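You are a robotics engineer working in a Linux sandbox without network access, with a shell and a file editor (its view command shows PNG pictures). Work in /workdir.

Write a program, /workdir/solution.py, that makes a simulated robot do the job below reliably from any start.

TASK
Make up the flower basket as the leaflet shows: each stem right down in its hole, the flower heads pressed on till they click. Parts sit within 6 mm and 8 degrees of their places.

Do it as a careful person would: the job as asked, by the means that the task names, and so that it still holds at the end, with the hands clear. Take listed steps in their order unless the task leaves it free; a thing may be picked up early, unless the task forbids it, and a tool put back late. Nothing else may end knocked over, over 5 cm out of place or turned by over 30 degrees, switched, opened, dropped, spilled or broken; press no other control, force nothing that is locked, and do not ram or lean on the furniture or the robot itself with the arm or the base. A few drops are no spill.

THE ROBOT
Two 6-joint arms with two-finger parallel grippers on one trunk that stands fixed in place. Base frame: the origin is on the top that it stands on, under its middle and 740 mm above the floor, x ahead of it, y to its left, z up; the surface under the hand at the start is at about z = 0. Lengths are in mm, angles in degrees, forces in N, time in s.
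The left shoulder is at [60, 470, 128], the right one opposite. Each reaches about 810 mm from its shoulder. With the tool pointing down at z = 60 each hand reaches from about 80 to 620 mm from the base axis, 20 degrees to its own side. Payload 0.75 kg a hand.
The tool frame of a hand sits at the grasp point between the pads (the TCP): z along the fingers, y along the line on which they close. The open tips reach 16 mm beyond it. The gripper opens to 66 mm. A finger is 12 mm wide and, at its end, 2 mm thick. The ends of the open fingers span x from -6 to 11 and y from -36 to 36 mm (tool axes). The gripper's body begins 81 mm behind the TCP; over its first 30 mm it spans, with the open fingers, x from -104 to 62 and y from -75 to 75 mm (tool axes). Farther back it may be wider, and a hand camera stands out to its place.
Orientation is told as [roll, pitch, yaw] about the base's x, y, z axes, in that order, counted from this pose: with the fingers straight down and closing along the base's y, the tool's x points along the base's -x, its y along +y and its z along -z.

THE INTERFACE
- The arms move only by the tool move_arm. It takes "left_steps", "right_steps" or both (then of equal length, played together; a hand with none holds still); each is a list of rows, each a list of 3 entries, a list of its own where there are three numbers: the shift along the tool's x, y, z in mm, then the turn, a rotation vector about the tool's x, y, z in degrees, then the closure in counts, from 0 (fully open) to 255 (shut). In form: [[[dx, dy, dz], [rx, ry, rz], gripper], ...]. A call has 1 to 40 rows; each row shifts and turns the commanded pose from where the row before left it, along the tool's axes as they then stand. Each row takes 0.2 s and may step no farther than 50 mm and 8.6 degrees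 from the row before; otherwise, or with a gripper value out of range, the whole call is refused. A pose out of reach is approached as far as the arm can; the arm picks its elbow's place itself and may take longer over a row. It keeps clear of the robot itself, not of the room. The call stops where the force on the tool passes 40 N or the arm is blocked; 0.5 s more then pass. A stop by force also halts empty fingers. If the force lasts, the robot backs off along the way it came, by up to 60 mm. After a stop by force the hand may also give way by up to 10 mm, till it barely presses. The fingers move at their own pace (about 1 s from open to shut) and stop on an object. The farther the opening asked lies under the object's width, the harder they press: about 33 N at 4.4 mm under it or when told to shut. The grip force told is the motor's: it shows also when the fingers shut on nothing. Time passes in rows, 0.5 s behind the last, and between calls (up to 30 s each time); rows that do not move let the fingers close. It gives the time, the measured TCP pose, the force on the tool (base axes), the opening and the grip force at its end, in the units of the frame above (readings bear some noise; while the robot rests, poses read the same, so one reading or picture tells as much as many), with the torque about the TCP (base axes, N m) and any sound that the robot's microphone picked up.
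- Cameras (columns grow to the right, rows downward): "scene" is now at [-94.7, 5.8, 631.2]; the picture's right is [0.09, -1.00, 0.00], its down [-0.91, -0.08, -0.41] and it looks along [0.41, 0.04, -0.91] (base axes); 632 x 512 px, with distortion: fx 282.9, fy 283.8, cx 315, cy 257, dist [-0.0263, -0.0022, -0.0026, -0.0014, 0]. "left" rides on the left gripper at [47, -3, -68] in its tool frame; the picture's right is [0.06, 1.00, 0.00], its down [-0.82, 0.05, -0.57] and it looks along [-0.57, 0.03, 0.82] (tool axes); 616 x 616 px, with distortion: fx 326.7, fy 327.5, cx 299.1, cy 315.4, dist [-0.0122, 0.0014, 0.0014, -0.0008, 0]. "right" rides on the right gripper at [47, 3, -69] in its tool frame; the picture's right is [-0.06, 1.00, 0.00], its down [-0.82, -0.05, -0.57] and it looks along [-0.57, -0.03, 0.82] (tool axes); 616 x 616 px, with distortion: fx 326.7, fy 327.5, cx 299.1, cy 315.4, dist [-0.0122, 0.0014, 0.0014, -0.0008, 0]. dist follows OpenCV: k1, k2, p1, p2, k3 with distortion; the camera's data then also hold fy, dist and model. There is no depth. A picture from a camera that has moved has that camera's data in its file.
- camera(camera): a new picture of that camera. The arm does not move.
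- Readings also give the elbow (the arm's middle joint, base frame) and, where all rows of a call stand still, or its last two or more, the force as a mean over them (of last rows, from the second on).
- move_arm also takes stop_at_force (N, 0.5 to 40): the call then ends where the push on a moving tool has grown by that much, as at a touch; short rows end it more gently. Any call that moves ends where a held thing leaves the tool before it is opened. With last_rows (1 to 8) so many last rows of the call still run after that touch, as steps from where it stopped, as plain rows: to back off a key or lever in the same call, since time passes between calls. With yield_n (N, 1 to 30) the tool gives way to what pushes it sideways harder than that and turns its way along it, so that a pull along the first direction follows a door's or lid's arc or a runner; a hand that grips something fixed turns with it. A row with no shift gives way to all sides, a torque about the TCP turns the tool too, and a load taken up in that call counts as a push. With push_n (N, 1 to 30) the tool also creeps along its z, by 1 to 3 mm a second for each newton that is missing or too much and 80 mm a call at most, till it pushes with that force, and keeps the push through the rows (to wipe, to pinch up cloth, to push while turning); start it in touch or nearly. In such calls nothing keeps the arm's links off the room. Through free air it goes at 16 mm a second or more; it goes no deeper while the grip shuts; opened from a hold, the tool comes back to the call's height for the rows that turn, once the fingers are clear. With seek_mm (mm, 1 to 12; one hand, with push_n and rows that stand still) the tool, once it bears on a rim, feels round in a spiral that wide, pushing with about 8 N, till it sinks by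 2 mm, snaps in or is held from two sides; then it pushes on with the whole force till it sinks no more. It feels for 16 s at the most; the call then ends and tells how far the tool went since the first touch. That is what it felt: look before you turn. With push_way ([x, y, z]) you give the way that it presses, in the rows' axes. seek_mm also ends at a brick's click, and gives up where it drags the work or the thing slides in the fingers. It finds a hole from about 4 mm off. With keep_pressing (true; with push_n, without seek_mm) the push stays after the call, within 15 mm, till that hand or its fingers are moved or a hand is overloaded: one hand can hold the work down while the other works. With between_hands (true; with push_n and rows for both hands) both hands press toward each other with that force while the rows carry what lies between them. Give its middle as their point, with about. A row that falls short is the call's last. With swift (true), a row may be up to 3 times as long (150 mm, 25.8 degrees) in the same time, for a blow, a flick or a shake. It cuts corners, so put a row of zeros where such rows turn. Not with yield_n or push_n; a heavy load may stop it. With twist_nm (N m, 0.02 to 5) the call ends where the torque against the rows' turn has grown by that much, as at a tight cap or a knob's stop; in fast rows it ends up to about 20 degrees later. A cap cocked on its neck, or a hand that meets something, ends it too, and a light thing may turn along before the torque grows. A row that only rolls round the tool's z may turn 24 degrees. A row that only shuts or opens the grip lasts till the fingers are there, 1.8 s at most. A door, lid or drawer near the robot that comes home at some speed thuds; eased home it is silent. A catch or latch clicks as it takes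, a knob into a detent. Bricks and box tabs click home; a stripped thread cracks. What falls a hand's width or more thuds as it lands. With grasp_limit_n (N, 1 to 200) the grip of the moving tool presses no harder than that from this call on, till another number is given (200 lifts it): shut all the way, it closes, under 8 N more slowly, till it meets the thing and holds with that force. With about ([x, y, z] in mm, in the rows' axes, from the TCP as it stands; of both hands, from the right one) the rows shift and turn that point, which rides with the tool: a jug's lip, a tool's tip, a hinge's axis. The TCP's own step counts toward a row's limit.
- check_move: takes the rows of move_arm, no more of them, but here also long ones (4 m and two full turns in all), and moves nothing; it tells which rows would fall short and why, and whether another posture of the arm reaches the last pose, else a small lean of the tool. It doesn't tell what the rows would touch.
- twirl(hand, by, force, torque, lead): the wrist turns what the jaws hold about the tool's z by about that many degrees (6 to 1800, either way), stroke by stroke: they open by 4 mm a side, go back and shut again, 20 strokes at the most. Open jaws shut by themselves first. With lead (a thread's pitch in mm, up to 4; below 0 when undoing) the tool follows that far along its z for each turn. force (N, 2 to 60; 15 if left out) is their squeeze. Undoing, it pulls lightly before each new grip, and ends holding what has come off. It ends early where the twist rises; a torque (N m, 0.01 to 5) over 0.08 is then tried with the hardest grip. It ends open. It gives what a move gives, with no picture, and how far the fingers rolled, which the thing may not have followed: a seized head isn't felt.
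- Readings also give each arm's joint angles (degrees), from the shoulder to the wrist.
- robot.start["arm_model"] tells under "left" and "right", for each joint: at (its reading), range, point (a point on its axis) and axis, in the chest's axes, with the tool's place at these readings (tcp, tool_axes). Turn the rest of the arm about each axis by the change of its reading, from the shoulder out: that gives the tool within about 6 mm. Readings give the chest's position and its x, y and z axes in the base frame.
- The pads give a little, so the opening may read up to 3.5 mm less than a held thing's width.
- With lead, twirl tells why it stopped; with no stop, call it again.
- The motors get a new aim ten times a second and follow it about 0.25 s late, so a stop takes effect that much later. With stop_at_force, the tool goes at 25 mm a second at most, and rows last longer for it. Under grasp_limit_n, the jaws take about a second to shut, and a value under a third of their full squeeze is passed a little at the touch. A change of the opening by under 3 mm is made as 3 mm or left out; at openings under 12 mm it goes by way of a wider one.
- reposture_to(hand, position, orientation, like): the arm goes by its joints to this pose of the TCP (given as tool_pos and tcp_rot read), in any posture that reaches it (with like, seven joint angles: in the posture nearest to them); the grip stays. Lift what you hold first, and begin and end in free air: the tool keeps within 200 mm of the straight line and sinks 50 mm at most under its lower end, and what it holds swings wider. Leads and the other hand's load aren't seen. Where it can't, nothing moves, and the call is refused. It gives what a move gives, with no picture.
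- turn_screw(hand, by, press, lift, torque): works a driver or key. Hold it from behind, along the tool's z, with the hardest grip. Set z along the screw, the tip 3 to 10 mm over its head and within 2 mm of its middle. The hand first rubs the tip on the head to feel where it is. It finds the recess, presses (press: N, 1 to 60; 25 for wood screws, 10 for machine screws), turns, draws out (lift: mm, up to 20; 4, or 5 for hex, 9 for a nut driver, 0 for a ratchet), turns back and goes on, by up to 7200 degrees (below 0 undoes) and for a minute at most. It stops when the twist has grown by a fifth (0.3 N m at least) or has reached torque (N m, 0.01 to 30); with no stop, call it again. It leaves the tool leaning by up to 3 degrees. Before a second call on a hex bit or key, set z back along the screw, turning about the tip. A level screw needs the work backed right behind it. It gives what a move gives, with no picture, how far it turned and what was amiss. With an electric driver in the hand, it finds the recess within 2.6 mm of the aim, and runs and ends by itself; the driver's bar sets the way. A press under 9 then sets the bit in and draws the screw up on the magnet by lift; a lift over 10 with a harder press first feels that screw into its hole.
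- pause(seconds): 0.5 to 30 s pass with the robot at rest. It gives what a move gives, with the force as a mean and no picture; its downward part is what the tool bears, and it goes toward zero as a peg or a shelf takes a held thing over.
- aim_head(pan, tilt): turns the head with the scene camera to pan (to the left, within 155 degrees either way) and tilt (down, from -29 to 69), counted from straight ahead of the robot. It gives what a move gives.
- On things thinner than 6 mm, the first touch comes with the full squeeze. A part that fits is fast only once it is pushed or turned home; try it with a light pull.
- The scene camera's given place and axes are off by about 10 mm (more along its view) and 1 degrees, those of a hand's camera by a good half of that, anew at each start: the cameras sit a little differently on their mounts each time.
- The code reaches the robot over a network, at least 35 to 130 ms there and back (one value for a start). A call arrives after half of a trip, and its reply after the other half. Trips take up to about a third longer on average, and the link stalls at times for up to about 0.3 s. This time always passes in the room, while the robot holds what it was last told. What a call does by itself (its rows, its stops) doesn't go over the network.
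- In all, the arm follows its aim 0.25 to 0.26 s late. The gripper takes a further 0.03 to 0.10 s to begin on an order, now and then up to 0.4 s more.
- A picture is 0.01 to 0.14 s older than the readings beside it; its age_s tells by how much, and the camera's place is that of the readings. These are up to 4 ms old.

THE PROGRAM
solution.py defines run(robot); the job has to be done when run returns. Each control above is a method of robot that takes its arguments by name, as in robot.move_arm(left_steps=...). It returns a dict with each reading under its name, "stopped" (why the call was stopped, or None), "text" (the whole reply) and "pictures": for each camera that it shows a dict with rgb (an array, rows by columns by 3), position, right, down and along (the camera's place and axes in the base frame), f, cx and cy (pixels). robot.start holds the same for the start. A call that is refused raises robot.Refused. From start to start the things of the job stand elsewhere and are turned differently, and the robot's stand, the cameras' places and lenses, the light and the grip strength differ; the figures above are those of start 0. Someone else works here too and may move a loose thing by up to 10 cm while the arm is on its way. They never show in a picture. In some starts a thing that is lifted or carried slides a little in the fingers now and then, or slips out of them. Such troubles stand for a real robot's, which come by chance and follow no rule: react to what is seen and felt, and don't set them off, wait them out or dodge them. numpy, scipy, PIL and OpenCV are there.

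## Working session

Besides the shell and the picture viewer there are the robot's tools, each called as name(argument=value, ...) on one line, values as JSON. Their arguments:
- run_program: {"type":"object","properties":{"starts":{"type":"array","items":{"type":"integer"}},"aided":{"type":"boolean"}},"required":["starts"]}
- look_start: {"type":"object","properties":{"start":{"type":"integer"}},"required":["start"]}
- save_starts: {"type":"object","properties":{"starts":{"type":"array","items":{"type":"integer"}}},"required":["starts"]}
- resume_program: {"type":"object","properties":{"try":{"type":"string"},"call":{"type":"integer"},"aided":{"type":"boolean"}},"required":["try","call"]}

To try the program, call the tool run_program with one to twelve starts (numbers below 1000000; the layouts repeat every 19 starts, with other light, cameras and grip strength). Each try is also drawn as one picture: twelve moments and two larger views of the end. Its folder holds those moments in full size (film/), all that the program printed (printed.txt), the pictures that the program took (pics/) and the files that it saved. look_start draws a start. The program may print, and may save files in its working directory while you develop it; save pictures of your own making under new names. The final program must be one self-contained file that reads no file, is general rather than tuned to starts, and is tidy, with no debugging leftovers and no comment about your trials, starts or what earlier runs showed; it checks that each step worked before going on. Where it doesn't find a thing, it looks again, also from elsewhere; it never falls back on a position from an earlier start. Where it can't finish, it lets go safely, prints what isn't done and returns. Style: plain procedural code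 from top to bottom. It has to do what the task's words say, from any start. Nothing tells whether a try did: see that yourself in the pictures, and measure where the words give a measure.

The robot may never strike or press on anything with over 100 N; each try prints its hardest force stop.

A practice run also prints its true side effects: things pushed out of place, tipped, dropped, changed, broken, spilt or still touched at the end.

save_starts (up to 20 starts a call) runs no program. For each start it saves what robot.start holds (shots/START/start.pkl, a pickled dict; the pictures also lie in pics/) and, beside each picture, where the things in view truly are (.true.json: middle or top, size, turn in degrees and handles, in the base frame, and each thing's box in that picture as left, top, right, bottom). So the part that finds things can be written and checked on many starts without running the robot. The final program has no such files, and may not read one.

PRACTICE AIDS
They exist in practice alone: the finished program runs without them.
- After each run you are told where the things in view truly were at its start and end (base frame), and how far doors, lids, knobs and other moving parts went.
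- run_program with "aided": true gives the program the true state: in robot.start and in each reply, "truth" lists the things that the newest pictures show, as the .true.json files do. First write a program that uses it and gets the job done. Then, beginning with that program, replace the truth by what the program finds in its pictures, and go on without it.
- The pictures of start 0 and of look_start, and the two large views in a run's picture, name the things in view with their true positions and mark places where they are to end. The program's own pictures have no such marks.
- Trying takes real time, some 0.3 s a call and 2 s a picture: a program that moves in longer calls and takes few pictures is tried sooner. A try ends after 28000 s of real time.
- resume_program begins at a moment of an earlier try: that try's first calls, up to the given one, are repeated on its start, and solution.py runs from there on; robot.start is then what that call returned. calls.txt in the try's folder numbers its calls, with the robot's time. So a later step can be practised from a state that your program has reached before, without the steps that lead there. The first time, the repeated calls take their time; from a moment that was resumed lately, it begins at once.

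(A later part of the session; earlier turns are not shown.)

```bash
cd /workdir && cat src/40_calibrate.py src/50_things.py
```

```text
# ---------------------------------------------------------------- the basket's holes and self-calibration

HOLE_LEVEL = 53.5
HOLE_RINGS = {"lily": (0, [0]), "long stem": (34.95, [0, 120, 240]),
              "short stem": (55.9, [60, 180, 300]), "leaf sprig": (61.8, [0, 120, 240])}
HOLE_KINDS = [kind for kind, (_, angles) in HOLE_RINGS.items() for _ in angles]
HOLES = np.array([place(turn(2, angle), [radius, 0, HOLE_LEVEL])
                  for radius, angles in HOLE_RINGS.values() for angle in angles])
# Outline of the open fingers as a hand's camera sees it: back, end and inner edge, in the tool frame.
FINGER_EDGES = np.array([[[16.8, -50.7, -25], [8.5, -33.33, 16]], [[8.0, -33, 16], [-1.85, -33, 16]],
                         [[-1.88, -32.96, 16], [-18.2, -37.0, -35]], [[16.7, 51.1, -25], [8.04, 35.02, 16]],
                         [[8.0, 32.93, 16], [-1.85, 32.93, 16]], [[-1.79, 32.9, 16], [-17.3, 36.4, -35]]])
CALIBRATION_SPREAD = np.r_[1.2, 1.2, 1.2, 3, 3, 4, 6, 6, 6, 0.6, 0.6, 0.6, 0.4]


def hole_pixels(view):
    """Middles of the small dark spots that have foam all round them."""
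    green = cv2.GaussianBlur(view["rgb"][..., 1].astype(np.float32), (0, 0), 0.6)
    small = view["camera"] == "scene"
    ground = cv2.medianBlur(view["rgb"], 11 if small else 31).astype(np.float32) + 1
    foam = (ground[..., 1] > 1.08 * ground[..., 0]) & (ground[..., 1] > 1.17 * ground[..., 2])
    shade, gap = green / ground[..., 1], 2 if small else 4
    labels, _ = ndimage.label((shade < (0.75 if small else 0.62)) & foam)
    found = []
    for label, box in enumerate(ndimage.find_objects(labels), 1):
        if min(box[0].start, box[1].start) <= gap or box[0].stop + gap >= len(green) \
                or box[1].stop + gap >= green.shape[1]:
            continue
        box = tuple(slice(side.start - gap - 1, side.stop + gap + 1) for side in box)
        spot = labels[box] == label
        distance = ndimage.distance_transform_edt(~spot)
        around = shade[box][(distance > gap - 0.5) & (distance <= gap + 1)]
        if (1 if small else 6) <= spot.sum() <= 600 and np.percentile(around, 8) > 0.8:
            weight = np.clip((0.85 if small else 0.75) - shade[box], 0, 0.3) * (distance <= 2)
            found.append(np.array(ndimage.center_of_mass(weight))[::-1] + [box[1].start, box[0].start])
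    return np.array(found).reshape(-1, 2)


def match_holes(view, pixels, near, tolerance, scales=(1.0,)):
    """Lays the pattern of holes over dark spots. Returns the basket's pose and the (spot, hole) pairs."""
    spots = at_height(view, pixels, HOLE_LEVEL) @ [1, 1j, 0]
    kept = np.nonzero(abs(spots - near @ [1, 1j, 0]) < 190)[0][:30]
    if len(kept) < 3:
        return None, []
    spots, holes = spots[kept], HOLES @ [1, 1j, 0]
    i, j, a, b = grid(range(len(spots)), range(len(spots)), range(len(holes)), range(len(holes)))
    wanted = (i < j) & (a != b)
    i, j, a, b = i[wanted], j[wanted], a[wanted], b[wanted]
    spin = (spots[j] - spots[i]) / (holes[b] - holes[a])
    wanted = (abs(spin) > min(scales) - 0.04) & (abs(spin) < max(scales) + 0.04)
    if not wanted.any():
        return None, []
    spin, middle = spin[wanted], (spots[i] - spin * holes[a])[wanted]
    gaps = abs(spots[None, :, None] - (middle[:, None] + spin[:, None] * holes)[:, None])
    best = np.argmin(np.minimum(gaps.min(1), tolerance).sum(1))
    pairs = [(kept[gaps[best, :, hole].argmin()], hole) for hole in range(len(holes))
             if gaps[best, :, hole].min() < tolerance]
    return shift([middle[best].real, middle[best].imag, 0]) @ turn(2, np.angle(spin[best], deg=True)), pairs


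def finger_outline(views):
    """Rays to points on each of FINGER_EDGES, from pictures that have only the fingers in common."""
    image = np.percentile([view["rgb"].mean(2) for view in views], 70, axis=0).astype(np.float32)
    half, third = len(image) // 2, len(image) // 3
    dark, light = np.percentile(image[half:], [12, 80])
    mask = ndimage.binary_opening(image < dark + 0.35 * (light - dark), iterations=2)
    mask[:third] = mask[-third // 2:] = False
    labels, _ = ndimage.label(mask)
    fingers = [np.argwhere(labels == label)[:, ::-1].astype(float)
               for label in np.argsort(-np.bincount(labels.ravel())[1:])[:2] + 1]
    edges = []
    for pixels, side in zip(sorted(fingers, key=lambda p: p[:, 0].mean()), (1, -1)):
        near = pixels[np.argmax(pixels @ [0.8 * side, -1])]
        far = pixels[np.argmax(pixels @ [side, 0.1])]
        root = max(pixels[pixels[:, 1] == far[1] + 200], key=lambda p: side * p[0])
        back = min(pixels[pixels[:, 0] == near[0] - 130 * side], key=lambda p: p[1])
        for start, end, shares in ((back, near, np.linspace(0, 0.9, 12)), (near, far, np.linspace(0.2, 0.8, 5)),
                                   (far, root, np.linspace(0.05, 1, 12))):
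            outward = side * unit(end - start)[::-1] * [1, -1]
            points, offsets = start + np.outer(shares, end - start), np.linspace(-5, 5, 41)
            rise = np.diff(sample(image, points[:, None] + np.outer(offsets, outward))).clip(0) ** 2 + 1e-9
            found = rise @ (offsets[1:] - 0.125) / rise.sum(1)
            edges.append(camera_rays(views[0], points + np.outer(found, outward)))
    return edges


def basket_pose(values):
    return shift([values[0], values[1], 0]) @ turn(2, values[2])


def basket_values(pose):
    return np.r_[origin(pose)[:2], bearing(pose[:3, 0])]


def hole_misses(view, basket):
    """Pixels by which the holes that a view shows miss those of the basket."""
    return (project(view, place(basket, HOLES[view["holes"]])) - view["spots"]).ravel()


def fit_calibration(basket, views, outlines):
    """Fits joint offsets, camera mounts and the basket's pose. Returns the pose and the usual miss in pixels."""
    def misses(values):
        found = []
        for hand, calibration in zip(SIDE, values[:26].reshape(2, 13)):
            ARM[hand]["calibration"] = calibration
            found.append(0.3 * calibration / CALIBRATION_SPREAD)
            for edge, rays in zip(FINGER_EDGES, outlines[hand]):
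                plane = np.cross(*place(inverse(camera_mount(hand)), edge))
                found.append(200 * rays @ plane / norm(plane[:2]))
        return np.concatenate(found + [hole_misses(locate_view(view), basket_pose(values[26:])) for view in views])

    values = np.r_[np.zeros(26), basket_values(basket)]
    for loss, scale in (("soft_l1", 5.0), ("cauchy", 0.6)):
        values = least_squares(misses, values, loss=loss, f_scale=scale, max_nfev=25).x
    return basket_pose(values[26:]), np.median(abs(misses(values)))


# ---------------------------------------------------------------- shapes of the things

def round_piece(colour, *profile, bore=0, solid=True):
    """Piece that is round about z, given by the (height, radius) pairs of a convex profile."""
    heights, radii = np.array(profile, float).T
    ring = np.exp(2j * np.pi * np.arange(24) / 24)
    corners = np.array([[r * c.real, r * c.imag, h] for h, r in profile for c in ring])
    rim = np.c_[np.r_[bore, radii, bore, bore], np.r_[heights[0], heights, heights[-1], heights[0]]]
    rim = rim if bore else rim[:-1]
    normals = unit(np.diff(rim, axis=0)[:, ::-1] * [1, -1])
    return {"colour": colour, "corners": corners, "profile": (heights, radii), "solid": solid,
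            "normals": normals, "levels": (normals * rim[1:]).sum(1)}


def flat_piece(colour, corners, solid=True):
    """Convex piece with flat faces."""
    corners = np.array(corners, float)
    faces = np.unique(ConvexHull(corners).equations.round(4), axis=0)
    return {"colour": colour, "corners": corners, "solid": solid, "normals": faces[:, :3], "levels": -faces[:, 3]}


def block(colour, length, depth, height, x=0, y=0, solid=True):
    corners = grid([x - length / 2, x + length / 2], [y - depth / 2, y + depth / 2], [0, height])
    return flat_piece(colour, np.transpose(corners), solid)


def stem_pieces(colour, collar):
    return [round_piece(colour, (0, 1.2), (3.5, 2.8), (collar - 21, 2.8)),
            round_piece(colour, (collar - 21, 2.8), (collar - 14, 5.8), (collar, 5.8)),
            round_piece(colour, (collar, 1.8), (collar + 7, 1.8))]


LEAFLET_FACE = turn(1, 31)
SHAPES = {
    "leaf sprig": [round_piece("pine", (0, 0.9), (3.5, 2.4), (40, 2.4)),
                   round_piece("leaf", (40, 3), (52, 10.5), (66, 13), (79, 12), (88, 4))],
    "short stem": stem_pieces("lime", 72),
    "long stem": stem_pieces("pine", 102),
    "cosmos head": [round_piece("lime", (0, 7.6), (9, 7.6)), round_piece("orange", (9, 7.6), (20, 22), (25, 22))],
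    "pompom head": [round_piece("lime", (0, 7.6), (9, 7.6)),
                    round_piece("yellow", *[(24 - 16 * np.cos(a), 16 * np.sin(a)) for a in np.linspace(0.2, 2.94, 9)])],
    "lily": [round_piece("lime", (0, 1.2), (3.5, 2.8), (136, 2.8)), round_piece("pale", (136, 3), (170, 20))],
    "basket": [round_piece("foam", (58, 71), (58.1, 71), solid=False), round_piece(None, (0, 76), (55, 80)),
               round_piece(None, (50, 80), (62, 80), bore=73)],
    "rack": [block("wood", 209, 168, 34)],
    "tray": [block("blue", 226, 168, 14, solid=False), block(None, 226, 168, 4), block(None, 5, 168, 14, x=-110),
             block(None, 5, 168, 14, x=110), block(None, 226, 5, 14, y=-81), block(None, 226, 5, 14, y=81)],
    "leaflet": [flat_piece(None, [[x, y, z] for y in (-213, 213) for x, z in ((0, 0), (156, 259), (160, 0))])],
}
FURNITURE = ("basket", "rack", "tray", "leaflet")
LENGTH = {kind: max(piece["corners"][:, 2].max() for piece in pieces) for kind, pieces in SHAPES.items()}
BOUND = {kind: max(norm(piece["corners"] - LENGTH[kind] / 2 * UP).max() for piece in pieces)
         for kind, pieces in SHAPES.items()}


def radius_at(kind, heights):
    return np.max([np.interp(heights, *piece["profile"], left=0, right=0) for piece in SHAPES[kind]], axis=0)


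def middle(thing):
    return place(thing["pose"], LENGTH[thing["kind"]] / 2 * UP)


def distance_to(things, points, limit=60.0):
    """Distance from points to the nearest of the things, up to a limit; below zero inside."""
    flat = points.reshape(-1, 3)
    found = np.full(len(flat), limit)
    squares = (flat * flat).sum(1)
    for thing in things:
        centre = middle(thing)
        near = np.nonzero(squares - flat @ (2 * centre) < (BOUND[thing["kind"]] + limit) ** 2 - centre @ centre)[0]
        if not len(near):
            continue
        local = (flat[near] - origin(thing["pose"])) @ thing["pose"][:3, :3]
        polar = np.c_[np.hypot(local[:, 0], local[:, 1]), local[:, 2]]
        for piece in SHAPES[thing["kind"]]:
            if piece["solid"]:
                beyond = piece["normals"] @ (polar if "profile" in piece else local).T - piece["levels"][:, None]
                found[near] = np.minimum(found[near], beyond.max(0))
    return found.reshape(points.shape[:-1])


def furniture():
    return [WORLD[kind] for kind in FURNITURE if kind in WORLD]


def standing_things(*but):
    """All known things that no hand holds."""
    left_out = list(but) + [arm["holds"] for arm in ARM.values()]
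    return [thing for thing in furniture() + WORLD["parts"] if all(thing is not other for other in left_out)]


def parts_of(kind):
    return [part for part in WORLD["parts"] if part["kind"] == kind]


def buried(part):
    """Length of the part's foot that sits in a hole."""
    heights = np.arange(0, 40.0)
    inside = distance_to(furniture(), place(part["pose"], np.outer(heights, UP))) < 0
    return heights[inside].max() + 1 if inside.sum() > 8 and axis_of(part["pose"])[2] > 0.9 else 0
```

```bash
cd /workdir && cat src/55_vision.py
```

```text
# ---------------------------------------------------------------- colours

# Each colour is made of stretches in the plane of log(green / red) and log(green / blue): their ends, their width,
# and the most green that they may have as a share of the table's.
COLOURS = {"foam": [(0.21 + 0.34j, 0.25 + 0.41j, 0.10, 9)], "wood": [(-0.22 + 0.29j, -0.31 + 0.43j, 0.09, 9)],
           "blue": [(-0.14j, 0.17 - 0.23j, 0.08, 9)], "yellow": [(-0.12 + 0.62j, -0.16 + 2j, 0.17, 9)],
           "orange": [(-0.75 + 0.85j, -0.8 + 2j, 0.36, 9)], "leaf": [(0.5 + 0.8j, 1 + 1.9j, 0.3, 9)],
           "lime": [(0.17 + 0.7j, 0.36 + 1.3j, 0.22, 9), (0.65j, 0.1 + 1.3j, 0.14, 0.75)],
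           "pine": [(0.24 + 0.42j, 0.7 + 0.8j, 0.18, 0.68), (0.65j, 0.3 + 0.8j, 0.25, 0.48)],
           "pale": [(-0.07 + 0.12j, -0.04 + 0.3j, 0.09, 9)], "print": [(0.08 + 0.18j, 0.4 + 0.6j, 0.14, 9)]}


def table_white(view):
    """The table's colour, by which the camera's colour cast and brightness are told."""
    pixels = project(view, np.transpose(grid(np.arange(120, 440, 12.0), np.arange(-480, 480, 12.0), [0])))
    colours = sample(view["rgb"], pixels[in_picture(view, pixels)]).astype(float)
    return np.median(colours[(np.ptp(colours, axis=1) < 0.25 * colours.max(1)) & (colours.max(1) > 60)], axis=0)


def tint(view, colour):
    """Map of how well the pixels match a colour, from 0 to 1. "black" is the robot itself."""
    maps = view.setdefault("maps", {})
    if not maps:
        image = cv2.GaussianBlur(view["rgb"].astype(np.float32), (0, 0), 0.7)
        maps["balanced"] = (image + 4) / (WORLD["white"][view["camera"]] + 4).astype(np.float32)
        red, green, blue = cv2.split(maps["balanced"])
        maps["hue"] = np.log(green / red) + 1j * np.log(green / blue)
        maps["black"] = ((green < 0.36) & (abs(maps["hue"]) < 0.25)).astype(np.float32)
    if colour not in maps:
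        match = 0
        for start, end, width, brightest in COLOURS[colour]:
            share = ((maps["hue"] - start) / (end - start)).real.clip(0, 1)
            off = abs(maps["hue"] - start - share * (end - start)) / width
            match = np.maximum(match, np.minimum(2 - 1.5 * off, 0.5 + 5 * (brightest - maps["balanced"][..., 1])))
        maps[colour] = (match.clip(0, 1) * (1 - maps["black"])).astype(np.float32)
    return maps[colour]


def votes(view, colour, points):
    """1 where points show a colour, -1 where they do not and 0 where the view cannot tell."""
    key = "votes " + colour
    if key not in view.get("maps", {}):
        image = (2 * tint(view, colour) - 1) * (1 - tint(view, "black")) * (1 - view.get("explained", 0))
        image[[0, -1]] = image[:, [0, -1]] = 0
        view["maps"][key] = image.astype(np.float32)
    return sample(view["maps"][key], project(view, points))


def climb(score, poses, spread, frame=None, rounds=6, keep=8):
    """Improves the best of some poses by ever smaller random steps about a frame that rides with them."""
    frame = np.eye(4) if frame is None else frame
    for share in 0.62 ** np.arange(rounds):
        poses = poses[np.argsort(-score(poses))[:keep]]
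        steps = WORLD["rng"].normal(size=(480 // len(poses), 6)) * spread * share
        moves = shift(steps[:, :3]) @ turn(0, steps[:, 3]) @ turn(1, steps[:, 4]) @ turn(2, steps[:, 5])
        poses = np.concatenate([poses, (poses[:, None] @ frame @ moves @ inverse(frame)).reshape(-1, 4, 4)])
    scores = score(poses)
    return poses[np.argmax(scores)], scores.max()


# ---------------------------------------------------------------- fitting outlines

def hull_of(view, pose, piece):
    """Corners of a piece that lie on its outline in a view, and their pixels."""
    corners = place(pose, piece["corners"])
    pixels = project(view, corners)
    order = cv2.convexHull(pixels.astype(np.float32), returnPoints=False).ravel()
    return (corners[order], pixels[order]) if pixels.min() > -900 else (corners[:0], pixels[:0])


def hidden(view, points, things):
    """Which points lie in or behind one of the things."""
    rays = unit(origin(view["pose"]) - points)
    return distance_to(things, points[:, None] + rays[:, None] * np.arange(2, 170, 3.0)[:, None], 2.0).min(1) < 0


def outline(view, thing, others):
    """For each piece of a thing: its colour, points on its visible outline and their outward normals."""
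    pieces = [piece for piece in SHAPES[thing["kind"]] if piece["colour"]]
    hulls = [hull_of(view, thing["pose"], piece) for piece in pieces]
    for piece, (corners, pixels) in zip(pieces, hulls):
        if len(corners) < 3:
            continue
        sides = np.roll(pixels, -1, 0) - pixels
        marks = np.r_[0, np.cumsum(norm(sides))]
        at = np.arange(0.5, marks[-1], max(2.5, marks[-1] / 70))
        index = np.searchsorted(marks, at) - 1
        share = (at - marks[index]) / norm(sides[index])
        points = corners[index] + share[:, None] * (np.roll(corners, -1, 0) - corners)[index]
        normals, spots = unit(sides[index])[:, ::-1] * [1, -1], project(view, points)
        free = in_picture(view, spots, 4) & ~hidden(view, points, others)
        for _, other in hulls:
            if other is not pixels and len(other) > 2:
                free &= [cv2.pointPolygonTest(other.astype(np.float32), tuple(spot), True) < -1
                         for spot in spots + 1.5 * normals]
        if free.any():
            yield piece["colour"], points[free], normals[free]


def find_edges(view, colour, spots, normals, reach):
    """Where along the normals a colour ends. Returns the offsets and their worth: 0 where there is no edge and
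    NaN where the robot is in the way."""
    offsets = np.arange(-round(reach) - 3, round(reach) + 3.1, 0.5)
    lines = spots[:, None] + normals[:, None] * offsets[:, None]
    match, black = sample(tint(view, colour), lines), sample(tint(view, "black"), lines)
    step = ndimage.correlate1d(match, np.r_[[0.2] * 5, 0, 0, 0, [-0.2] * 5], axis=1, mode="nearest")
    step *= ndimage.maximum_filter1d(black, 13, axis=1) < 0.9
    step *= in_picture(view, lines, 2)
    best = np.argmax(step * np.exp(-0.4 * (offsets / reach) ** 2), axis=1)
    change = norm(np.gradient(sample(tint(view, "balanced"), lines), axis=1)) ** 2 + 1e-9
    change *= abs(offsets - offsets[best, None]) < 1.6
    worth = step[np.arange(len(best)), best]
    blocked = black[:, abs(offsets) <= 3].max(1) > 0.9
    return change @ offsets / change.sum(1), np.where(worth > 0.35, worth, np.where(blocked, np.nan, 0))


def sightings(view, thing, others, reach):
    """Points of a thing, picture normals, the levels along them at which they are seen, and each one's worth."""
    reach = max(2.5, reach * view["focal"][0] / norm(middle(thing) - origin(view["pose"])))
    for colour, points, normals in outline(view, thing, others):
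        spots = project(view, points)
        offsets, worth = find_edges(view, colour, spots, normals, reach)
        yield points, normals, (spots * normals).sum(1) + offsets, worth * EDGE_WEIGHT.get(colour, 1.0)
    if thing["kind"] == "basket":
        if "hole pixels" not in view:
            view["hole pixels"] = hole_pixels(view)
        for hole in place(thing["pose"], empty_holes()):
            gaps = norm(view["hole pixels"] - project(view, hole))
            if len(gaps) and gaps.min() < reach + 2:
                yield np.array([hole, hole]), np.eye(2), view["hole pixels"][gaps.argmin()], np.full(2, 4.0)


def empty_holes():
    filled = [part["hole"] for part in WORLD["parts"] if "hole" in part]
    return np.delete(HOLES, filled, axis=0)


EDGE_WEIGHT = {"foam": 0.15, "orange": 0.35, "pale": 0.3}


def fit(priors, views, reach, slack=None):
    """Moves things so that their outlines meet the edges in the views, within `reach` mm at first.
    priors: (thing, frame, spread) for each thing; it shifts and turns about that frame, by about its spread.
    slack: for each view the spread of its camera's pose; those cameras are moved too."""
    movers = list(priors) + [(view, view["pose"], spread) for view, spread in zip(views, slack or [])]
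    starts = [mover["pose"] for mover, _, _ in movers]
    spreads = np.concatenate([spread for _, _, spread in movers]) + 1e-4
    values = np.zeros(len(spreads))
    for reach in np.geomspace(reach, 1.2, 4):
        slopes, misses, weights = [np.zeros((0, len(values)))], [[]], [[]]
        for seen, view in enumerate(views, len(priors)):
            for index, (thing, _, _) in enumerate(priors):
                for points, normals, levels, worth in sightings(view, thing, standing_things(thing), reach):
                    level = (project(view, points) * normals).sum(1)
                    pull = np.transpose([(project(view, points + way) * normals).sum(1) - level for way in np.eye(3)])
                    rows = np.zeros((len(points), len(values)))
                    for moved, sign in [(index, 1)] + [(seen, -1)] * bool(slack):
                        frame = movers[moved][1]
                        spin = np.radians(np.cross(points - origin(frame), pull))
                        rows[:, 6 * moved:6 * moved + 6] = sign * np.c_[pull @ frame[:3, :3], spin @ frame[:3, :3]]
                    slopes.append(rows), misses.append(levels - level), weights.append(np.nan_to_num(worth))
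        slopes, misses, weights = np.concatenate(slopes), np.concatenate(misses), np.concatenate(weights)
        step = np.zeros(len(values))
        for scale in np.geomspace(2 * reach, 0.6 + 0.3 * reach, 6):
            trust = 0.25 * weights**2 / (1 + ((misses - slopes @ step) / scale) ** 2)
            step = np.linalg.solve(slopes.T @ (slopes * trust[:, None]) + np.diag(spreads**-2.0),
                                   slopes.T @ (trust * misses) - values / spreads**2)
        values += step
        for (mover, frame, _), start, moved in zip(movers, starts, values.reshape(-1, 6)):
            mover["pose"] = frame @ twist(moved) @ inverse(frame) @ start


def agreement(thing, views):
    """Share of a thing's visible outline that the views bear out."""
    good = total = 0
    for view in views:
        scale = view["focal"][0] / norm(middle(thing) - origin(view["pose"]))
        for colour, points, normals in outline(view, thing, standing_things(thing)):
            reach = max(2.5, scale * (4 if colour in ("leaf", "orange", "pale", "foam") else 1.8))
            worth = find_edges(view, colour, project(view, points), normals, reach)[1]
            weight = 0.3 if colour == "pale" else 1
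            good, total = good + weight * (worth > 0).sum(), total + weight * (worth >= 0).sum()
    return good / (total + 6)


# ---------------------------------------------------------------- finding the furniture

def frame_marks(length, depth, height, inset):
    along_x, along_y = np.linspace(-0.45, 0.45, 5) * length, np.linspace(-0.45, 0.45, 4) * depth
    return np.concatenate([np.transpose(grid(along_x, [inset - depth / 2, depth / 2 - inset], [height])),
                           np.transpose(grid([inset - length / 2, length / 2 - inset], along_y, [height]))])


def ring_marks(radius, height, count):
    return place(turn(2, np.arange(count) * 360 / count), [radius, 0, height])


LEAFLET_PRINTS = np.array([[0, 156, 221], [0, 53, 211], [0, -49, 215], [0, -151, 211], [0, 155, 121],
                           [0, 53, 121], [0, -49, 121], [0, 104, 40], [0, -99, 48]], float)
# Colour, points that show it and points that do not.
MARKS = {
    "basket": ("foam", np.r_[ring_marks(45, 58, 8), ring_marks(65, 58, 16)],
               np.r_[ring_marks(77, 58, 16), ring_marks(95, 58, 8)]),
    "rack": ("wood", np.r_[frame_marks(209, 168, 34, 25), frame_marks(209, 168, 34, 6)],
             np.r_[frame_marks(209, 168, 17, -16), frame_marks(209, 168, 17, -30)]),
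    "tray": ("blue", np.r_[frame_marks(226, 168, 10, 25), frame_marks(226, 168, 10, 6)],
             np.r_[frame_marks(226, 168, 10, -8), frame_marks(226, 168, 10, -25)]),
    "leaflet": ("print", place(LEAFLET_FACE, np.concatenate([LEAFLET_PRINTS + [0, y, 0] for y in (-12, 0, 12)])),
                place(LEAFLET_FACE, np.concatenate([LEAFLET_PRINTS + [0, y, z] for y, z in ((-42, 0), (42, 0), (30, -28))]))),
}
ON_TABLE = np.array([1, 1, 0, 0, 0, 1.0])


def furniture_score(kind, views, poses, every=1):
    """How much the views look like a piece of furniture at each of the poses, up to 1."""
    colour, inside, outside = MARKS[kind]
    return np.mean([votes(view, colour, place(poses, inside[::every])).mean(-1)
                    - votes(view, colour, place(poses, outside[::every])).mean(-1) for view in views], 0) / 2


def find_furniture(kind, views, near=None, radius=120):
    """Best pose on the table, anywhere or near an earlier pose, and its score."""
    score = partial(furniture_score, kind, views)
    if near is None:
        yaws = [0] if kind == "basket" else np.arange(-36, 37, 6) - 90 * (kind != "leaflet")
        x, y, yaw = grid(np.arange(120, 620, 14.0), np.arange(-440, 441, 14.0), yaws)
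        poses = shift(np.c_[x, y, 0 * x]) @ turn(2, yaw)
    else:
        x, y = grid(*[np.linspace(-radius, radius, 25)] * 2)
        poses = near @ shift(np.c_[x, y, 0 * x])
    poses = poses[np.argsort(-score(poses, 4))[:600]]
    return climb(score, poses, ON_TABLE * [8, 8, 0, 0, 0, 0 if kind == "basket" else 4])


def find_walls(view):
    """Where the table ends at the wall ahead and at the wall on the right."""
    tint(view, "black")
    greenness = view["maps"]["hue"].real.clip(-0.08, 0.02).astype(np.float32)
    steps, walls = np.arange(500, 900, 4.0), []
    for way, across in (([1, 0, 0], np.outer(np.arange(-520, -330, 8), [0, 1, 0])),
                        ([0, -1, 0], np.outer(np.arange(250, 620, 8), [1, 0, 0]))):
        profile = np.median(sample(greenness, project(view, np.outer(steps, way)[:, None] + across)), axis=1)
        walls.append(steps[np.argmin(ndimage.gaussian_filter1d(profile, 3, order=1))])
    return walls[0], -walls[1]


# ---------------------------------------------------------------- finding the parts

# Height along each part's axis and colour of its most telling spot.
MAIN_SPOT = {"leaf sprig": (62, "leaf"), "short stem": (63, "lime"), "long stem": (93, "pine"),
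             "cosmos head": (18, "orange"), "pompom head": (24, "yellow"), "lily": (70, "lime")}
# Where the parts are laid out, in the frame of the rack or the tray.
SLOTS = {"leaf sprig": ("rack", [(82.5, -58), (82.5, 0), (27.5, 58)]), "lily": ("rack", [(-27.5, 58)]),
         "short stem": ("rack", [(-82.5, -58), (-27.5, -58), (27.5, -58)]),
         "long stem": ("rack", [(-82.5, 0), (-27.5, 0), (27.5, 0)]),
         "cosmos head": ("tray", [(-70, -37), (0, -37), (70, -37)]),
         "pompom head": ("tray", [(-70, 37), (0, 37), (70, 37)])}
SLOT_LEVEL = 4.0


def silhouette_probes(kind, slant, count=14):
    """Points just inside and outside each colour of a part that is seen from the x side, at a slant to its axis.
    Returns the points and their weights for each colour."""
    onto = turn(1, slant)[:3, :3]
    pieces = sorted(SHAPES[kind], key=lambda piece: piece["corners"].mean(0) @ onto[:, 2])
    labels = np.zeros((120, 440), np.uint8)
    for label, piece in enumerate(pieces, 1):
        flat = (piece["corners"] @ onto[:, :2] * 2 + [380, 60]).round().astype(np.int32)
        cv2.fillConvexPoly(labels, cv2.convexHull(flat), label)
    outside, nearest = ndimage.distance_transform_edt(labels == 0, return_indices=True)
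    owner, probes = labels[tuple(nearest)], {}
    spans = np.array([[0, 0]] + [piece["profile"][0][[0, -1]] for piece in pieces])
    for colour in dict.fromkeys(piece["colour"] for piece in SHAPES[kind]):
        mine = np.isin(owner, [label for label, piece in enumerate(pieces, 1) if piece["colour"] == colour])
        inside = ndimage.distance_transform_edt(mine & (labels > 0))
        bands = [np.argwhere(band.T) for band in ((inside > 3) & (inside < 8), mine & (outside > 4) & (outside < 9))]
        pixels = np.concatenate([band[np.linspace(0, len(band) - 1, count).astype(int)] if len(band)
                                 else np.zeros((count, 2), int) for band in bands])
        flat = (pixels - [380, 60]) / 2
        heights = np.clip(flat[:, 0] / (onto[2, 0] - 1e-6), *spans[owner[pixels[:, 1], pixels[:, 0]]].T)
        weights = np.repeat([len(bands[0]), -0.5 * len(bands[1])], count) * EDGE_WEIGHT.get(colour, 1.0)
        probes[colour] = np.c_[flat, heights * onto[2, 2]] @ onto.T, weights
    return probes


@lru_cache(maxsize=None)
def probe_table(kind):
    """The probes of a part for slants in steps of 6 degrees."""
    rows = [silhouette_probes(kind, slant) for slant in range(0, 181, 6)]
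    return {colour: [np.array([row[colour][i] for row in rows]) for i in (0, 1)] for colour in rows[0]}


def likeness(kind, poses, views, above=0):
    """How much the views look like a part at each of the poses, up to 1. The part counts from a height on."""
    total, axis = 0, axis_of(poses)
    for view in views:
        back = origin(view["pose"]) - place(poses, MAIN_SPOT[kind][0] * UP)
        side = unit(np.cross(axis, back))
        axes, slant = np.stack([np.cross(side, axis), side, axis], 1), (angle_between(axis, back) / 6 + 0.5).astype(int)
        found = worth = 0
        for colour, (points, weights) in probe_table(kind).items():
            weights = (weights * (points[..., 2] > (above or -99)))[slant]
            found = found + (votes(view, colour, points[slant] @ axes + origin(poses)[:, None]) * weights).sum(1)
            worth = worth + abs(weights).sum(1)
        total = total + found / worth
    return total / len(views)


def settle(part, views, frame, spread):
    """Fits a part to views from a rough pose. It may shift and turn about a frame by about the spread.
    Returns how well the views agree with it."""
    kind, start, spread = part["kind"], part["pose"], np.asarray(spread, float)
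    riding, above, main = inverse(start) @ frame, buried(part), MAIN_SPOT[kind][0] * UP

    def score(poses):
        moved = norm(place(poses, main) - place(start, main)) / max(spread[:3])
        bent = angle_between(axis_of(poses), axis_of(start)) / max(spread[3:])
        return likeness(kind, poses, views, above) - 0.02 * (moved**2 + bent**2)

    part["pose"] = climb(score, start[None], spread, riding, rounds=4)[0]
    fit([(part, part["pose"] @ riding, spread)], views, 3)
    return agreement(part, views)


def settle_at_rest(part, views, play=4.0):
    """Fits a part that stands in a hole or rests on something."""
    if buried(part):
        return settle(part, views, part["pose"] @ shift(buried(part) * UP), [play, play, 0.7, 1.2, 1.2, 0])
    frame = shift(place(part["pose"], MAIN_SPOT[part["kind"]][0] * UP))
    return settle(part, views, frame, [1.3 * play, 1.3 * play, 0.8, 1.5, 1.5, 1.5 * play])


def standing_at(kind, pose, views):
    """The part that stands at about a pose, or None."""
    part = {"kind": kind, "pose": pose}
    if distance_to(WORLD["parts"], middle(part)) < 0:
        return None
    for view in views:
        mark_explained(view)
    worth = settle_at_rest(part, views, 3) + likeness(kind, part["pose"][None], views, buried(part))[0]
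    return part if worth > 1.0 else None


def mark_explained(view):
    """Blanks out the known parts, so that they are not found again."""
    mask = np.zeros(view["rgb"].shape[:2], np.uint8)
    for part in WORLD["parts"]:
        for piece in SHAPES[part["kind"]]:
            pixels = hull_of(view, part["pose"], piece)[1]
            if len(pixels):
                cv2.fillConvexPoly(mask, pixels.round().astype(np.int32), 1)
    view["explained"] = cv2.dilate(mask, np.ones((5, 5), np.uint8))
    view["maps"] = {key: image for key, image in view.get("maps", {}).items() if not key.startswith("votes")}


def loose_pixels(view, kind):
    """Pixels of a part's main colour that no known part accounts for."""
    mask = (tint(view, MAIN_SPOT[kind][1]) > 0.8) & (view["explained"] == 0)
    return np.argwhere(ndimage.binary_opening(mask, np.ones((2, 2))))[:, ::-1]


def search(kind, views):
    """A part of a kind, lying any way, that is not yet known; or None."""
    rng, main = WORLD["rng"], MAIN_SPOT[kind][0]
    for view in views:
        mark_explained(view)
    anchors = []
    for view in views:
        pixels = rng.permutation(loose_pixels(view, kind))[:400]
        anchors += [at_height(view, pixels, height) for height in np.arange(3, 150, 3.0)]
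    anchors = np.concatenate(anchors)
    anchors = anchors[~np.isnan(anchors[:, 0])]
    support = sum(votes(view, MAIN_SPOT[kind][1], anchors) for view in views)
    anchors, support = anchors[support > 1.5], support[support > 1.5]
    free = (distance_to(furniture(), anchors) > 0) & (distance_to([WORLD["leaflet"]], anchors) > 7)
    if not free.any():
        return None
    anchors = anchors[free][np.argsort(-support[free] + rng.random(free.sum()))[:500]]

    def score(poses):
        ends = place(poses, np.outer([3, main, LENGTH[kind] - 3], UP))
        room = np.minimum(ends[..., 2], distance_to([WORLD["leaflet"]], ends) - 3)
        return likeness(kind, poses, views) - 0.05 * np.maximum(0, [1, radius_at(kind, main) / 2, 1] - room).sum(1)

    offsets = rng.uniform(10, 130, 20000) if kind == "lily" else rng.normal(main, 5, 20000)
    poses = along(rng.choice(anchors, 20000), rng.normal(size=(20000, 3))) @ shift(-offsets[:, None] * UP)
    scores, found = score(poses), []
    for _ in range(4):
        best = poses[np.argmax(scores)]
        same = (norm(origin(poses) - origin(best)) < 25) & (angle_between(axis_of(poses), axis_of(best)) < 45)
        pose = climb(score, poses[same][np.argsort(-scores[same])[:8]], [3, 3, 8, 9, 9, 0], shift(main * UP), 7)[0]
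        part, scores[same] = {"kind": kind, "pose": pose}, -9
        fit([(part, pose @ shift(main * UP), np.array([4, 4, 4, 8, 8, 0]))], views, 3)
        found.append((agreement(part, views) + score(part["pose"][None])[0], part))
    worth, part = max(found, key=lambda pair: pair[0])
    part["worth"] = worth
    return part if worth > 0.85 else None
```

```bash
cd /workdir && cat src/60_plan.py src/70_survey.py
```

```text
# ---------------------------------------------------------------- room for the arms

def finger_balls():
    """Balls (x, y, z, radius) that fill a finger, with y counted from its pad."""
    balls = []
    for depth in (1.5, 6, 12, 19, 28, 39, 52, 68, 85):
        radius = min(1.2 + 0.205 * depth, 15)
        low, high = max(-2 - 0.32 * depth, -20), min(8.5 + 0.3 * depth, 25)
        balls += [[x, radius + 0.03 * depth, 16 - depth, radius] for x in np.linspace(low + radius, high - radius, 3)]
    return np.array(balls)


FINGER_BALLS = finger_balls()
HAND_BALLS = np.array([[x, y, -96, 24] for x in (-14, 14) for y in (-60, -30, 0, 30, 60)]
                      + [[47, 0, -70, 24], [44, 0, -100, 24], [-86, -14, -99, 26], [-86, 14, -99, 26],
                         [-72, 0, -118, 38], [-40, 0, -122, 36], [0, 0, -132, 44], [0, 0, -165, 44], [0, 0, -200, 50]])
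FOREARM_BALLS = np.array([[0, 0, z, 46] for z in np.linspace(0, 250, 6)])
UPPER_ARM_BALLS = np.array([[0, 0, z, 44] for z in (150, 225, 296)])
MAST_RADIUS = 55.0
BASE_RADIUS = 105.0


@lru_cache(maxsize=None)
def part_balls(kind):
    """Balls that fill a part."""
    heights = np.linspace(3, LENGTH[kind] - 3, int(LENGTH[kind] / 6) + 1)
    balls = [np.r_[point, min(radius, 5)] for height, radius in zip(heights, radius_at(kind, heights))
             for point in ring_marks(radius - min(radius, 5), height, 6 if radius > 6 else 1)]
    return np.array(balls)


def arm_balls(hand, joints, opening, held=None):
    """Middles and radii of balls that fill an arm and what it holds: (kind, pose in the tool frame)."""
    upper, fore, _, tool = arm_frames(hand, joints)
    finger = FINGER_BALLS + [0, opening / 2, 0, 0]
    groups = [(tool, np.r_[finger, finger * [1, -1, 1, 1], HAND_BALLS]), (fore, FOREARM_BALLS), (upper, UPPER_ARM_BALLS)]
    if held:
        groups.append((tool @ held[1], part_balls(held[0])))
    return (np.concatenate([place(pose, balls[:, :3]) for pose, balls in groups], -2),
            np.concatenate([balls[:, 3] for _, balls in groups]))


def load_of(hand):
    part = ARM[hand]["holds"]
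    return part and (part["kind"], ARM[hand]["in hand"])


def balls_now(hand):
    return arm_balls(hand, ARM[hand]["aim"], ARM[hand]["width"], load_of(hand))


def gap_to_balls(points, radii, balls):
    """Least gap between sets of balls and one other set."""
    centres, sizes = balls
    squares = (points**2).sum(-1)[..., None] - 2 * points @ centres.T + (centres**2).sum(-1)
    return ((np.sqrt(squares.clip(0)) - sizes).min(-1) - radii).min(-1)


def clearance(hand, joints, opening, things, held=None, other=None, floor=-4.0):
    """Least gap of an arm to the room, the things and the other arm's balls, up to 20 mm; -99 out of reach."""
    joints = np.asarray(joints, float)
    found, valid = np.full(joints.shape[:-1], -99.0), ~np.isnan(joints).any(-1)
    points, radii = arm_balls(hand, joints[valid], opening, held)
    x, y, z = np.moveaxis(points, -1, 0)
    room = np.min([z - floor, WORLD["walls"][0] - 10 - x, 2 * (y - radii - WORLD["walls"][1] - 6) + radii, np.hypot(x, y) - MAST_RADIUS,
                   np.maximum(np.hypot(x - 60, abs(y) - 470) - BASE_RADIUS, z - 170)], axis=0)
    gaps = (np.minimum(room, distance_to(things, points, 70.0)) - radii).min(-1)
    if other:
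        gaps = np.minimum(gaps, gap_to_balls(points, radii, other) - 12)
    found[valid] = np.minimum(gaps, 20)
    return found


def room_now(hand, joints):
    return clearance(hand, joints, ARM[hand]["width"], standing_things(), load_of(hand), balls_now(OTHER[hand]))


def passable(hand, start, goal, margin):
    """Whether the arm can swing from one posture to another with room to spare."""
    count = int(abs(goal - start) @ [0.7, 0.6, 0.5, 0.25, 0.3, 0.17]) + 3
    path = np.linspace(start, goal, count)
    tips = origin(tool_at(hand, path))
    if tips[:, 2].min() < min(tips[0, 2], tips[-1, 2]) - 40 or norm(tips - np.linspace(*tips[[0, -1]], count)).max() > 170:
        return False
    gaps = room_now(hand, path)
    gone = np.r_[0, np.cumsum(norm(np.diff(tips, axis=0)))]
    needed = np.minimum(gaps[0] + 0.12 * gone, gaps[-1] + 0.12 * (gone[-1] - gone)) - 1.5
    return (gaps >= np.minimum(needed, margin)).all()


def rest_joints(hand):
    return joints_for(hand, shift([330, -SIDE[hand] * 400, 320]) @ pointing(SIDE[hand] * 12, 25))


def find_route(hand, goal, margin):
    """Postures that lead the arm to a goal, or None."""
    start = ARM[hand]["aim"]
    if passable(hand, start, goal, margin):
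        return [goal]
    stops = [rest_joints(hand)]
    for joints in (start, goal, (start + goal) / 2):
        tool = tool_at(hand, joints)
        stops += [joints_for(hand, shift(up * UP) @ tool @ shift(-back * UP), joints)
                  for up, back in ((50, 0), (110, 0), (170, 0), (0, 70), (70, 70), (130, 90))]
    stops = [stop for stop, gap in zip(stops, room_now(hand, stops)) if gap >= margin]
    routes = [[stop] for stop in stops] + [[one, two] for one in stops for two in stops if one is not two]
    known = {}
    for route in sorted(routes, key=lambda route: 40 * len(route) + norm(np.diff([start, *route, goal], axis=0)).sum()):
        legs = [(start, route[0]), (route[-1], goal), *zip(route, route[1:])]
        for one, two in legs:
            if (id(one), id(two)) not in known:
                known[id(one), id(two)] = passable(hand, one, two, margin)
            if not known[id(one), id(two)]:
                break
        else:
            return route + [goal]
    return None


def travel(robot, hand, goal, clear_way=True):
    """Takes an arm to a posture through free air. The other arm makes way if it has to."""
    if abs(goal - ARM[hand]["aim"]).max() < 0.5:
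        return
    other = OTHER[hand]
    blocked = gap_to_balls(*arm_balls(hand, goal, ARM[hand]["width"], load_of(hand)), balls_now(other)) < 15
    route = None if blocked else find_route(hand, goal, 16)
    if route is None and clear_way:
        travel(robot, other, rest_joints(other), False)
        route = find_route(hand, goal, 16)
    route = route or find_route(hand, goal, 6)
    if route is None:
        raise Trouble("no free way for the arm")
    for joints in route:
        stopped = swing(robot, hand, joints)
        if stopped:
            raise Trouble("the arm stopped on its way: " + stopped)


# ---------------------------------------------------------------- where to look from

def aimed(hand, target, heading, slant, distance, above_middle=18.0):
    """Tool poses whose camera sees a target, a little above the picture's middle, along a ray with a heading and a
    slant from straight down."""
    axes = pointing(heading, slant + above_middle - 35)
    ray = axis_of(pointing(heading, slant))
    return shift(target - ray * np.asarray(distance)[..., None] - place(axes, origin(camera_mount(hand)))) @ axes


def free_sight(eyes, targets, things, balls=None):
    """Least gap, up to 8 mm, between the things and the lines of sight from each eye to the targets."""
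    rays = unit(eyes[:, None] - targets)
    points = targets[:, None] + rays[:, :, None] * np.arange(14, 150, 4.0)[:, None]
    gaps = distance_to(things, points, 8.0).min((1, 2))
    return np.minimum(gaps, gap_to_balls(points[:, :, ::2], 0, balls).min(1)) if balls else gaps


def viewpoints(hand, target, slants, distances, other=None, floor=0.0):
    """Postures with room to spare from which a hand's camera sees a target, and the camera's places."""
    heading, slant, distance = grid(np.arange(-180, 180, 10.0), slants, distances)
    tools = aimed(hand, target, heading, slant, distance)
    joints = joints_for(hand, tools)
    good = clearance(hand, joints, FULL_OPENING, standing_things(), load_of(hand), other, floor) > 14
    good &= abs(joints[:, 5]) < 150
    return joints[good], origin(tools @ camera_mount(hand))[good]


def inspect(robot, target, count, distances=(250, 300), floor=160.0):
    """Views of a place from different sides, by the hand that is better placed for it."""
    hands = sorted(SIDE, key=lambda hand: norm(SHOULDER[hand] - target) + 500 * bool(ARM[hand]["holds"]))
    for hand in hands:
        joints, eyes = viewpoints(hand, target, [12, 25, 38], distances, floor=floor)
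        if len(joints) > 4 * count:
            break
    if not len(joints):
        return []
    if ARM[hand]["holds"] is None and ARM[hand]["closure"]:
        set_opening(robot, hand, FULL_OPENING)
    rays, views = unit(eyes - target), []
    worth = 2 * np.mean([free_sight(eyes, target + way[None], furniture()) for way in ring_marks(25, 0, 4)], axis=0)
    apart = np.full(len(joints), 42.0)
    for _ in range(count):
        best = np.argmax(worth + apart - 0.03 * norm(joints - ARM[hand]["aim"]) - 0.03 * norm(eyes - target))
        travel(robot, hand, joints[best])
        views.append(look(robot, hand))
        apart = np.minimum(apart, angle_between(rays, rays[best]))
    return views


# ---------------------------------------------------------------- getting to know the table

# Heading from the shoulder's line, slant and distance of the calibration views, with the tool's roll.
CALIBRATION_VIEWS = [(0, 38, 290, 0), (-35, 46, 260, 0), (-30, 34, 215, 15), (0, 30, 210, 0), (30, 38, 215, -15),
                     (25, 50, 230, 0), (0, 46, 195, 0)]


def rest_arms(robot):
    for hand in sorted(SIDE, key=lambda hand: -tool_now(hand)[2, 3]):
        travel(robot, hand, rest_joints(hand))


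def carry_along(kind, pose):
    """Gives a piece of furniture a new pose. The parts that stand in it go with it."""
    thing = WORLD[kind]
    move = pose @ inverse(thing["pose"])
    for part in WORLD["parts"]:
        if part is not ARM["left"]["holds"] and part is not ARM["right"]["holds"] and (
                kind == "basket" and "hole" in part or distance_to([thing], origin(part["pose"])) < 1.5):
            part["pose"] = move @ part["pose"]
    thing["pose"] = pose


def overview(robot):
    """Looks over the table with the arms out of the way, and marks the furniture that is new or moved."""
    rest_arms(robot)
    WORLD["scene"] = look(robot, "scene")
    for kind in FURNITURE:
        pose, worth = find_furniture(kind, [WORLD["scene"]])
        if kind not in WORLD:
            if worth < 0.4:
                raise Trouble("the " + kind + " is not to be seen")
            WORLD[kind] = {"kind": kind, "pose": pose, "seen": pose, "moved": True}
        elif has_moved(kind, [WORLD["scene"]], WORLD[kind]["seen"], pose):
            move = shift(origin(pose) - origin(WORLD[kind]["seen"])) if kind == "basket" else \
                pose @ inverse(WORLD[kind]["seen"])
            carry_along(kind, move @ WORLD[kind]["pose"])
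            WORLD[kind].update(seen=pose, moved=True)


def has_moved(kind, views, old, new):
    gain = furniture_score(kind, views, new) - furniture_score(kind, views, old)
    return gain > 0.15 and norm(origin(new) - origin(old)) > 9


def check_furniture(scene, own):
    """Makes sure from the scene camera's view and a hand's that nothing has been moved."""
    for kind in FURNITURE:
        views, pose = [scene, own] if kind == "basket" else [scene], WORLD[kind]["seen"]
        if has_moved(kind, views, pose, find_furniture(kind, views, pose)[0]):
            raise Trouble("the " + kind + " has been moved")


def calibration_series(robot, hand):
    """Views of the empty basket from several sides."""
    target, views = place(WORLD["basket"]["pose"], HOLES[0]), []
    for heading, slant, distance, roll in CALIBRATION_VIEWS:
        heading = bearing(target - SHOULDER[hand]) + SIDE[hand] * heading
        tools = aimed(hand, target, heading, slant, distance + np.arange(0, 80, 10.0), 21) @ turn(2, roll)
        joints = joints_for(hand, tools)
        floor = 185 if hand == "right" else 110
        roomy = clearance(hand, joints, FULL_OPENING, furniture(), floor=floor) > 12
        if roomy.any():
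            travel(robot, hand, joints[np.argmax(roomy)])
            views.append(look(robot, hand))
    travel(robot, hand, rest_joints(hand))
    return views


def calibrate(robot):
    """Finds the joints' offsets and the hand cameras' mounts from the basket's holes and the fingers' outlines."""
    views, outlines, first, WORLD["basket"]["moved"] = [], {}, None, False
    for hand in SIDE:
        series = calibration_series(robot, hand)
        outlines[hand] = finger_outline(series)
        for view in series:
            pixels = hole_pixels(view)
            pose, pairs = match_holes(view, pixels, origin(WORLD["basket"]["pose"]), 7, (0.8, 1.2))
            if len(pairs) >= 6:
                first = pose if first is None else first
                thirds = round(wrap(basket_values(pose)[2] - basket_values(first)[2]) / 120)
                spots, holes = np.transpose(pairs)
                view["holes"] = np.where(holes == 0, 0, (holes - 1) // 3 * 3 + 1 + (holes - 1 + thirds) % 3)
                view["spots"] = pixels[spots]
                views.append(view)
    overview(robot)
    if WORLD["basket"]["moved"] or min(sum(view["camera"] == hand for view in views) for hand in SIDE) < 4:
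        raise Trouble("the basket's holes were not seen well enough")
    errors = {hand: joint_error(hand, ARM[hand]["read"]) for hand in SIDE}
    WORLD["basket"]["pose"], miss = fit_calibration(first, views, outlines)
    for hand in SIDE:
        ARM[hand]["aim"] = ARM[hand]["aim"] + joint_error(hand, ARM[hand]["read"]) - errors[hand]
    if miss > 0.5:
        raise Trouble("the cameras could not be calibrated")


def fit_furniture(kind, views, reach, spread, slack=None):
    """Fits the basket, the rack or the tray to hand views."""
    thing = WORLD[kind]
    before = thing["pose"]
    fit([(thing, before, spread)], views, reach, slack)
    after, thing["pose"] = thing["pose"], before
    carry_along(kind, after)


def survey(robot, kind):
    """Looks closely at the basket, the rack or the tray, and at the parts that stand in it. Returns the views."""
    thing = WORLD[kind]
    views = inspect(robot, middle(thing) + 15 * UP, 3 if kind == "rack" else 2, (290, 330), 185)
    pose, worth = find_furniture(kind, views, thing["pose"], 35)
    if worth < 0.2:
        raise Trouble("the " + kind + " is not where it was")
    carry_along(kind, pose)
    if kind == "basket":
        found, pairs = match_holes(views[0], hole_pixels(views[0]), origin(pose), 4)
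        if len(pairs) > 4:
            carry_along(kind, pose @ turn(2, wrap(basket_values(found)[2] - basket_values(pose)[2], 120)))
    fit_furniture(kind, views, 7, ON_TABLE * 6)
    gather_standing(kind, views)
    thing["moved"] = False
    return views


def correct_head(scene):
    """Finds the scene camera's true pose from the furniture that the hands have located."""
    known = [WORLD[kind] for kind in ("basket", "rack", "tray")]
    scene["pose"] = shift(np.mean([origin(thing["pose"]) - origin(thing["seen"]) for thing in known], 0)) @ scene["pose"]
    fit([(thing, thing["pose"], np.zeros(6)) for thing in known], [scene], 16, [np.r_[12, 12, 16, 1, 1, 1.0]])
    WORLD["head_error"] = inverse(scene["given"]) @ scene["pose"]
    for kind in FURNITURE:
        WORLD[kind]["seen"] = find_furniture(kind, [scene])[0]
    WORLD["leaflet"]["pose"] = WORLD["leaflet"]["seen"]
    WORLD["walls"] = find_walls(scene)


def missing(kind):
    return len(SLOTS[kind][1]) - len(parts_of(kind))


def gather_standing(holder, views):
    """Notes the parts that the views show standing in their slots in the rack or the tray."""
    for kind, (where, slots) in SLOTS.items():
        for x, y in slots * (where == holder):
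            pose = WORLD[where]["pose"] @ shift([x, y, SLOT_LEVEL])
            seen = [view for view in views if in_picture(view, project(view, origin(pose)), 15)]
            part = missing(kind) and len(seen) > 1 and standing_at(kind, pose, seen)
            if part:
                WORLD["parts"].append(part)


def stray_places(scene, kind):
    """Places where the scene camera sees a part's colour that nothing known accounts for, the largest first."""
    mark_explained(scene)
    mask = (tint(scene, MAIN_SPOT[kind][1]) > 0.6) & (scene["explained"] == 0)
    labels, _ = ndimage.label(ndimage.binary_dilation(mask, iterations=2))
    places = []
    for label in np.argsort(-np.bincount(labels[mask]))[:25]:
        pixels = np.argwhere(mask & (labels == label))[:, ::-1]
        line = np.concatenate([at_height(scene, pixels.mean(0), z) for z in np.arange(150, 9, -5.0)]) if len(pixels) > 4 else []
        if len(line) and distance_to([WORLD["leaflet"]], line).min() > 2:
            spot = line[np.argmax((distance_to(furniture(), line) < 10) | (line[:, 2] < 11))]
            if 60 < spot[0] < WORLD["walls"][0] and WORLD["walls"][1] < spot[1] < 640:
                places.append(spot)
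    return places


def hiding_places():
    """Places that the scene camera sees badly."""
    return [place(WORLD[kind]["pose"], [x, y, 15]) if kind != "basket" else origin(WORLD[kind]["pose"]) + [x, y, 40]
            for kind, x, y in (("basket", 90, 0), ("rack", 0, 110), ("basket", -20, 0), ("rack", 90, 0),
                               ("rack", -90, 0), ("tray", 0, 0), ("leaflet", 20, -240), ("leaflet", 20, 240))] \
        + [np.array([150.0, y, 15]) for y in (-300, -120, 120, 300)]


def seek(robot, kind, views=(), places=()):
    """Looks for the missing parts of a kind: in views at hand, at given places, where the scene camera sees
    something, and last where it cannot see."""
    tried, hunch = [], views and search(kind, views)
    while missing(kind):
        strays = stray_places(WORLD["scene"], kind)
        leads = ([middle(hunch)] if hunch else []) + list(places) + strays[:3] + hiding_places() + strays[3:]
        lead = next((lead for lead in leads if all(norm(lead - old) > 35 for old in tried)), None)
        if lead is None:
            return
        tried.append(lead)
        views = inspect(robot, lead, 3, (200, 250, 300), 150 if missing("lily") else 110)
        hunch = views and search(kind, views)
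        if hunch and hunch["worth"] > 1.15 and norm(middle(hunch) - lead) < 70:
            WORLD["parts"].append(hunch)
            hunch = missing(kind) and search(kind, views)


def prepare(robot):
    """Calibrates the cameras and finds the furniture and all the parts."""
    WORLD["white"] = {camera: table_white(make_view(camera, picture))
                      for camera, picture in robot.start["pictures"].items()}
    WORLD["walls"] = 900.0, -580.0
    take_readings(robot.aim_head(pan=0, tilt=62))
    overview(robot)
    calibrate(robot)
    WORLD["parts"] = []
    views = {kind: survey(robot, kind) for kind in ("tray", "rack")}
    overview(robot)
    if any(WORLD[kind]["moved"] for kind in ("basket", "tray", "rack")):
        raise Trouble("something has been moved")
    correct_head(WORLD["scene"])
    for kind in sorted(SLOTS, key=lambda kind: kind != "lily"):
        if missing(kind):
            seek(robot, kind, views[SLOTS[kind][0]])
```

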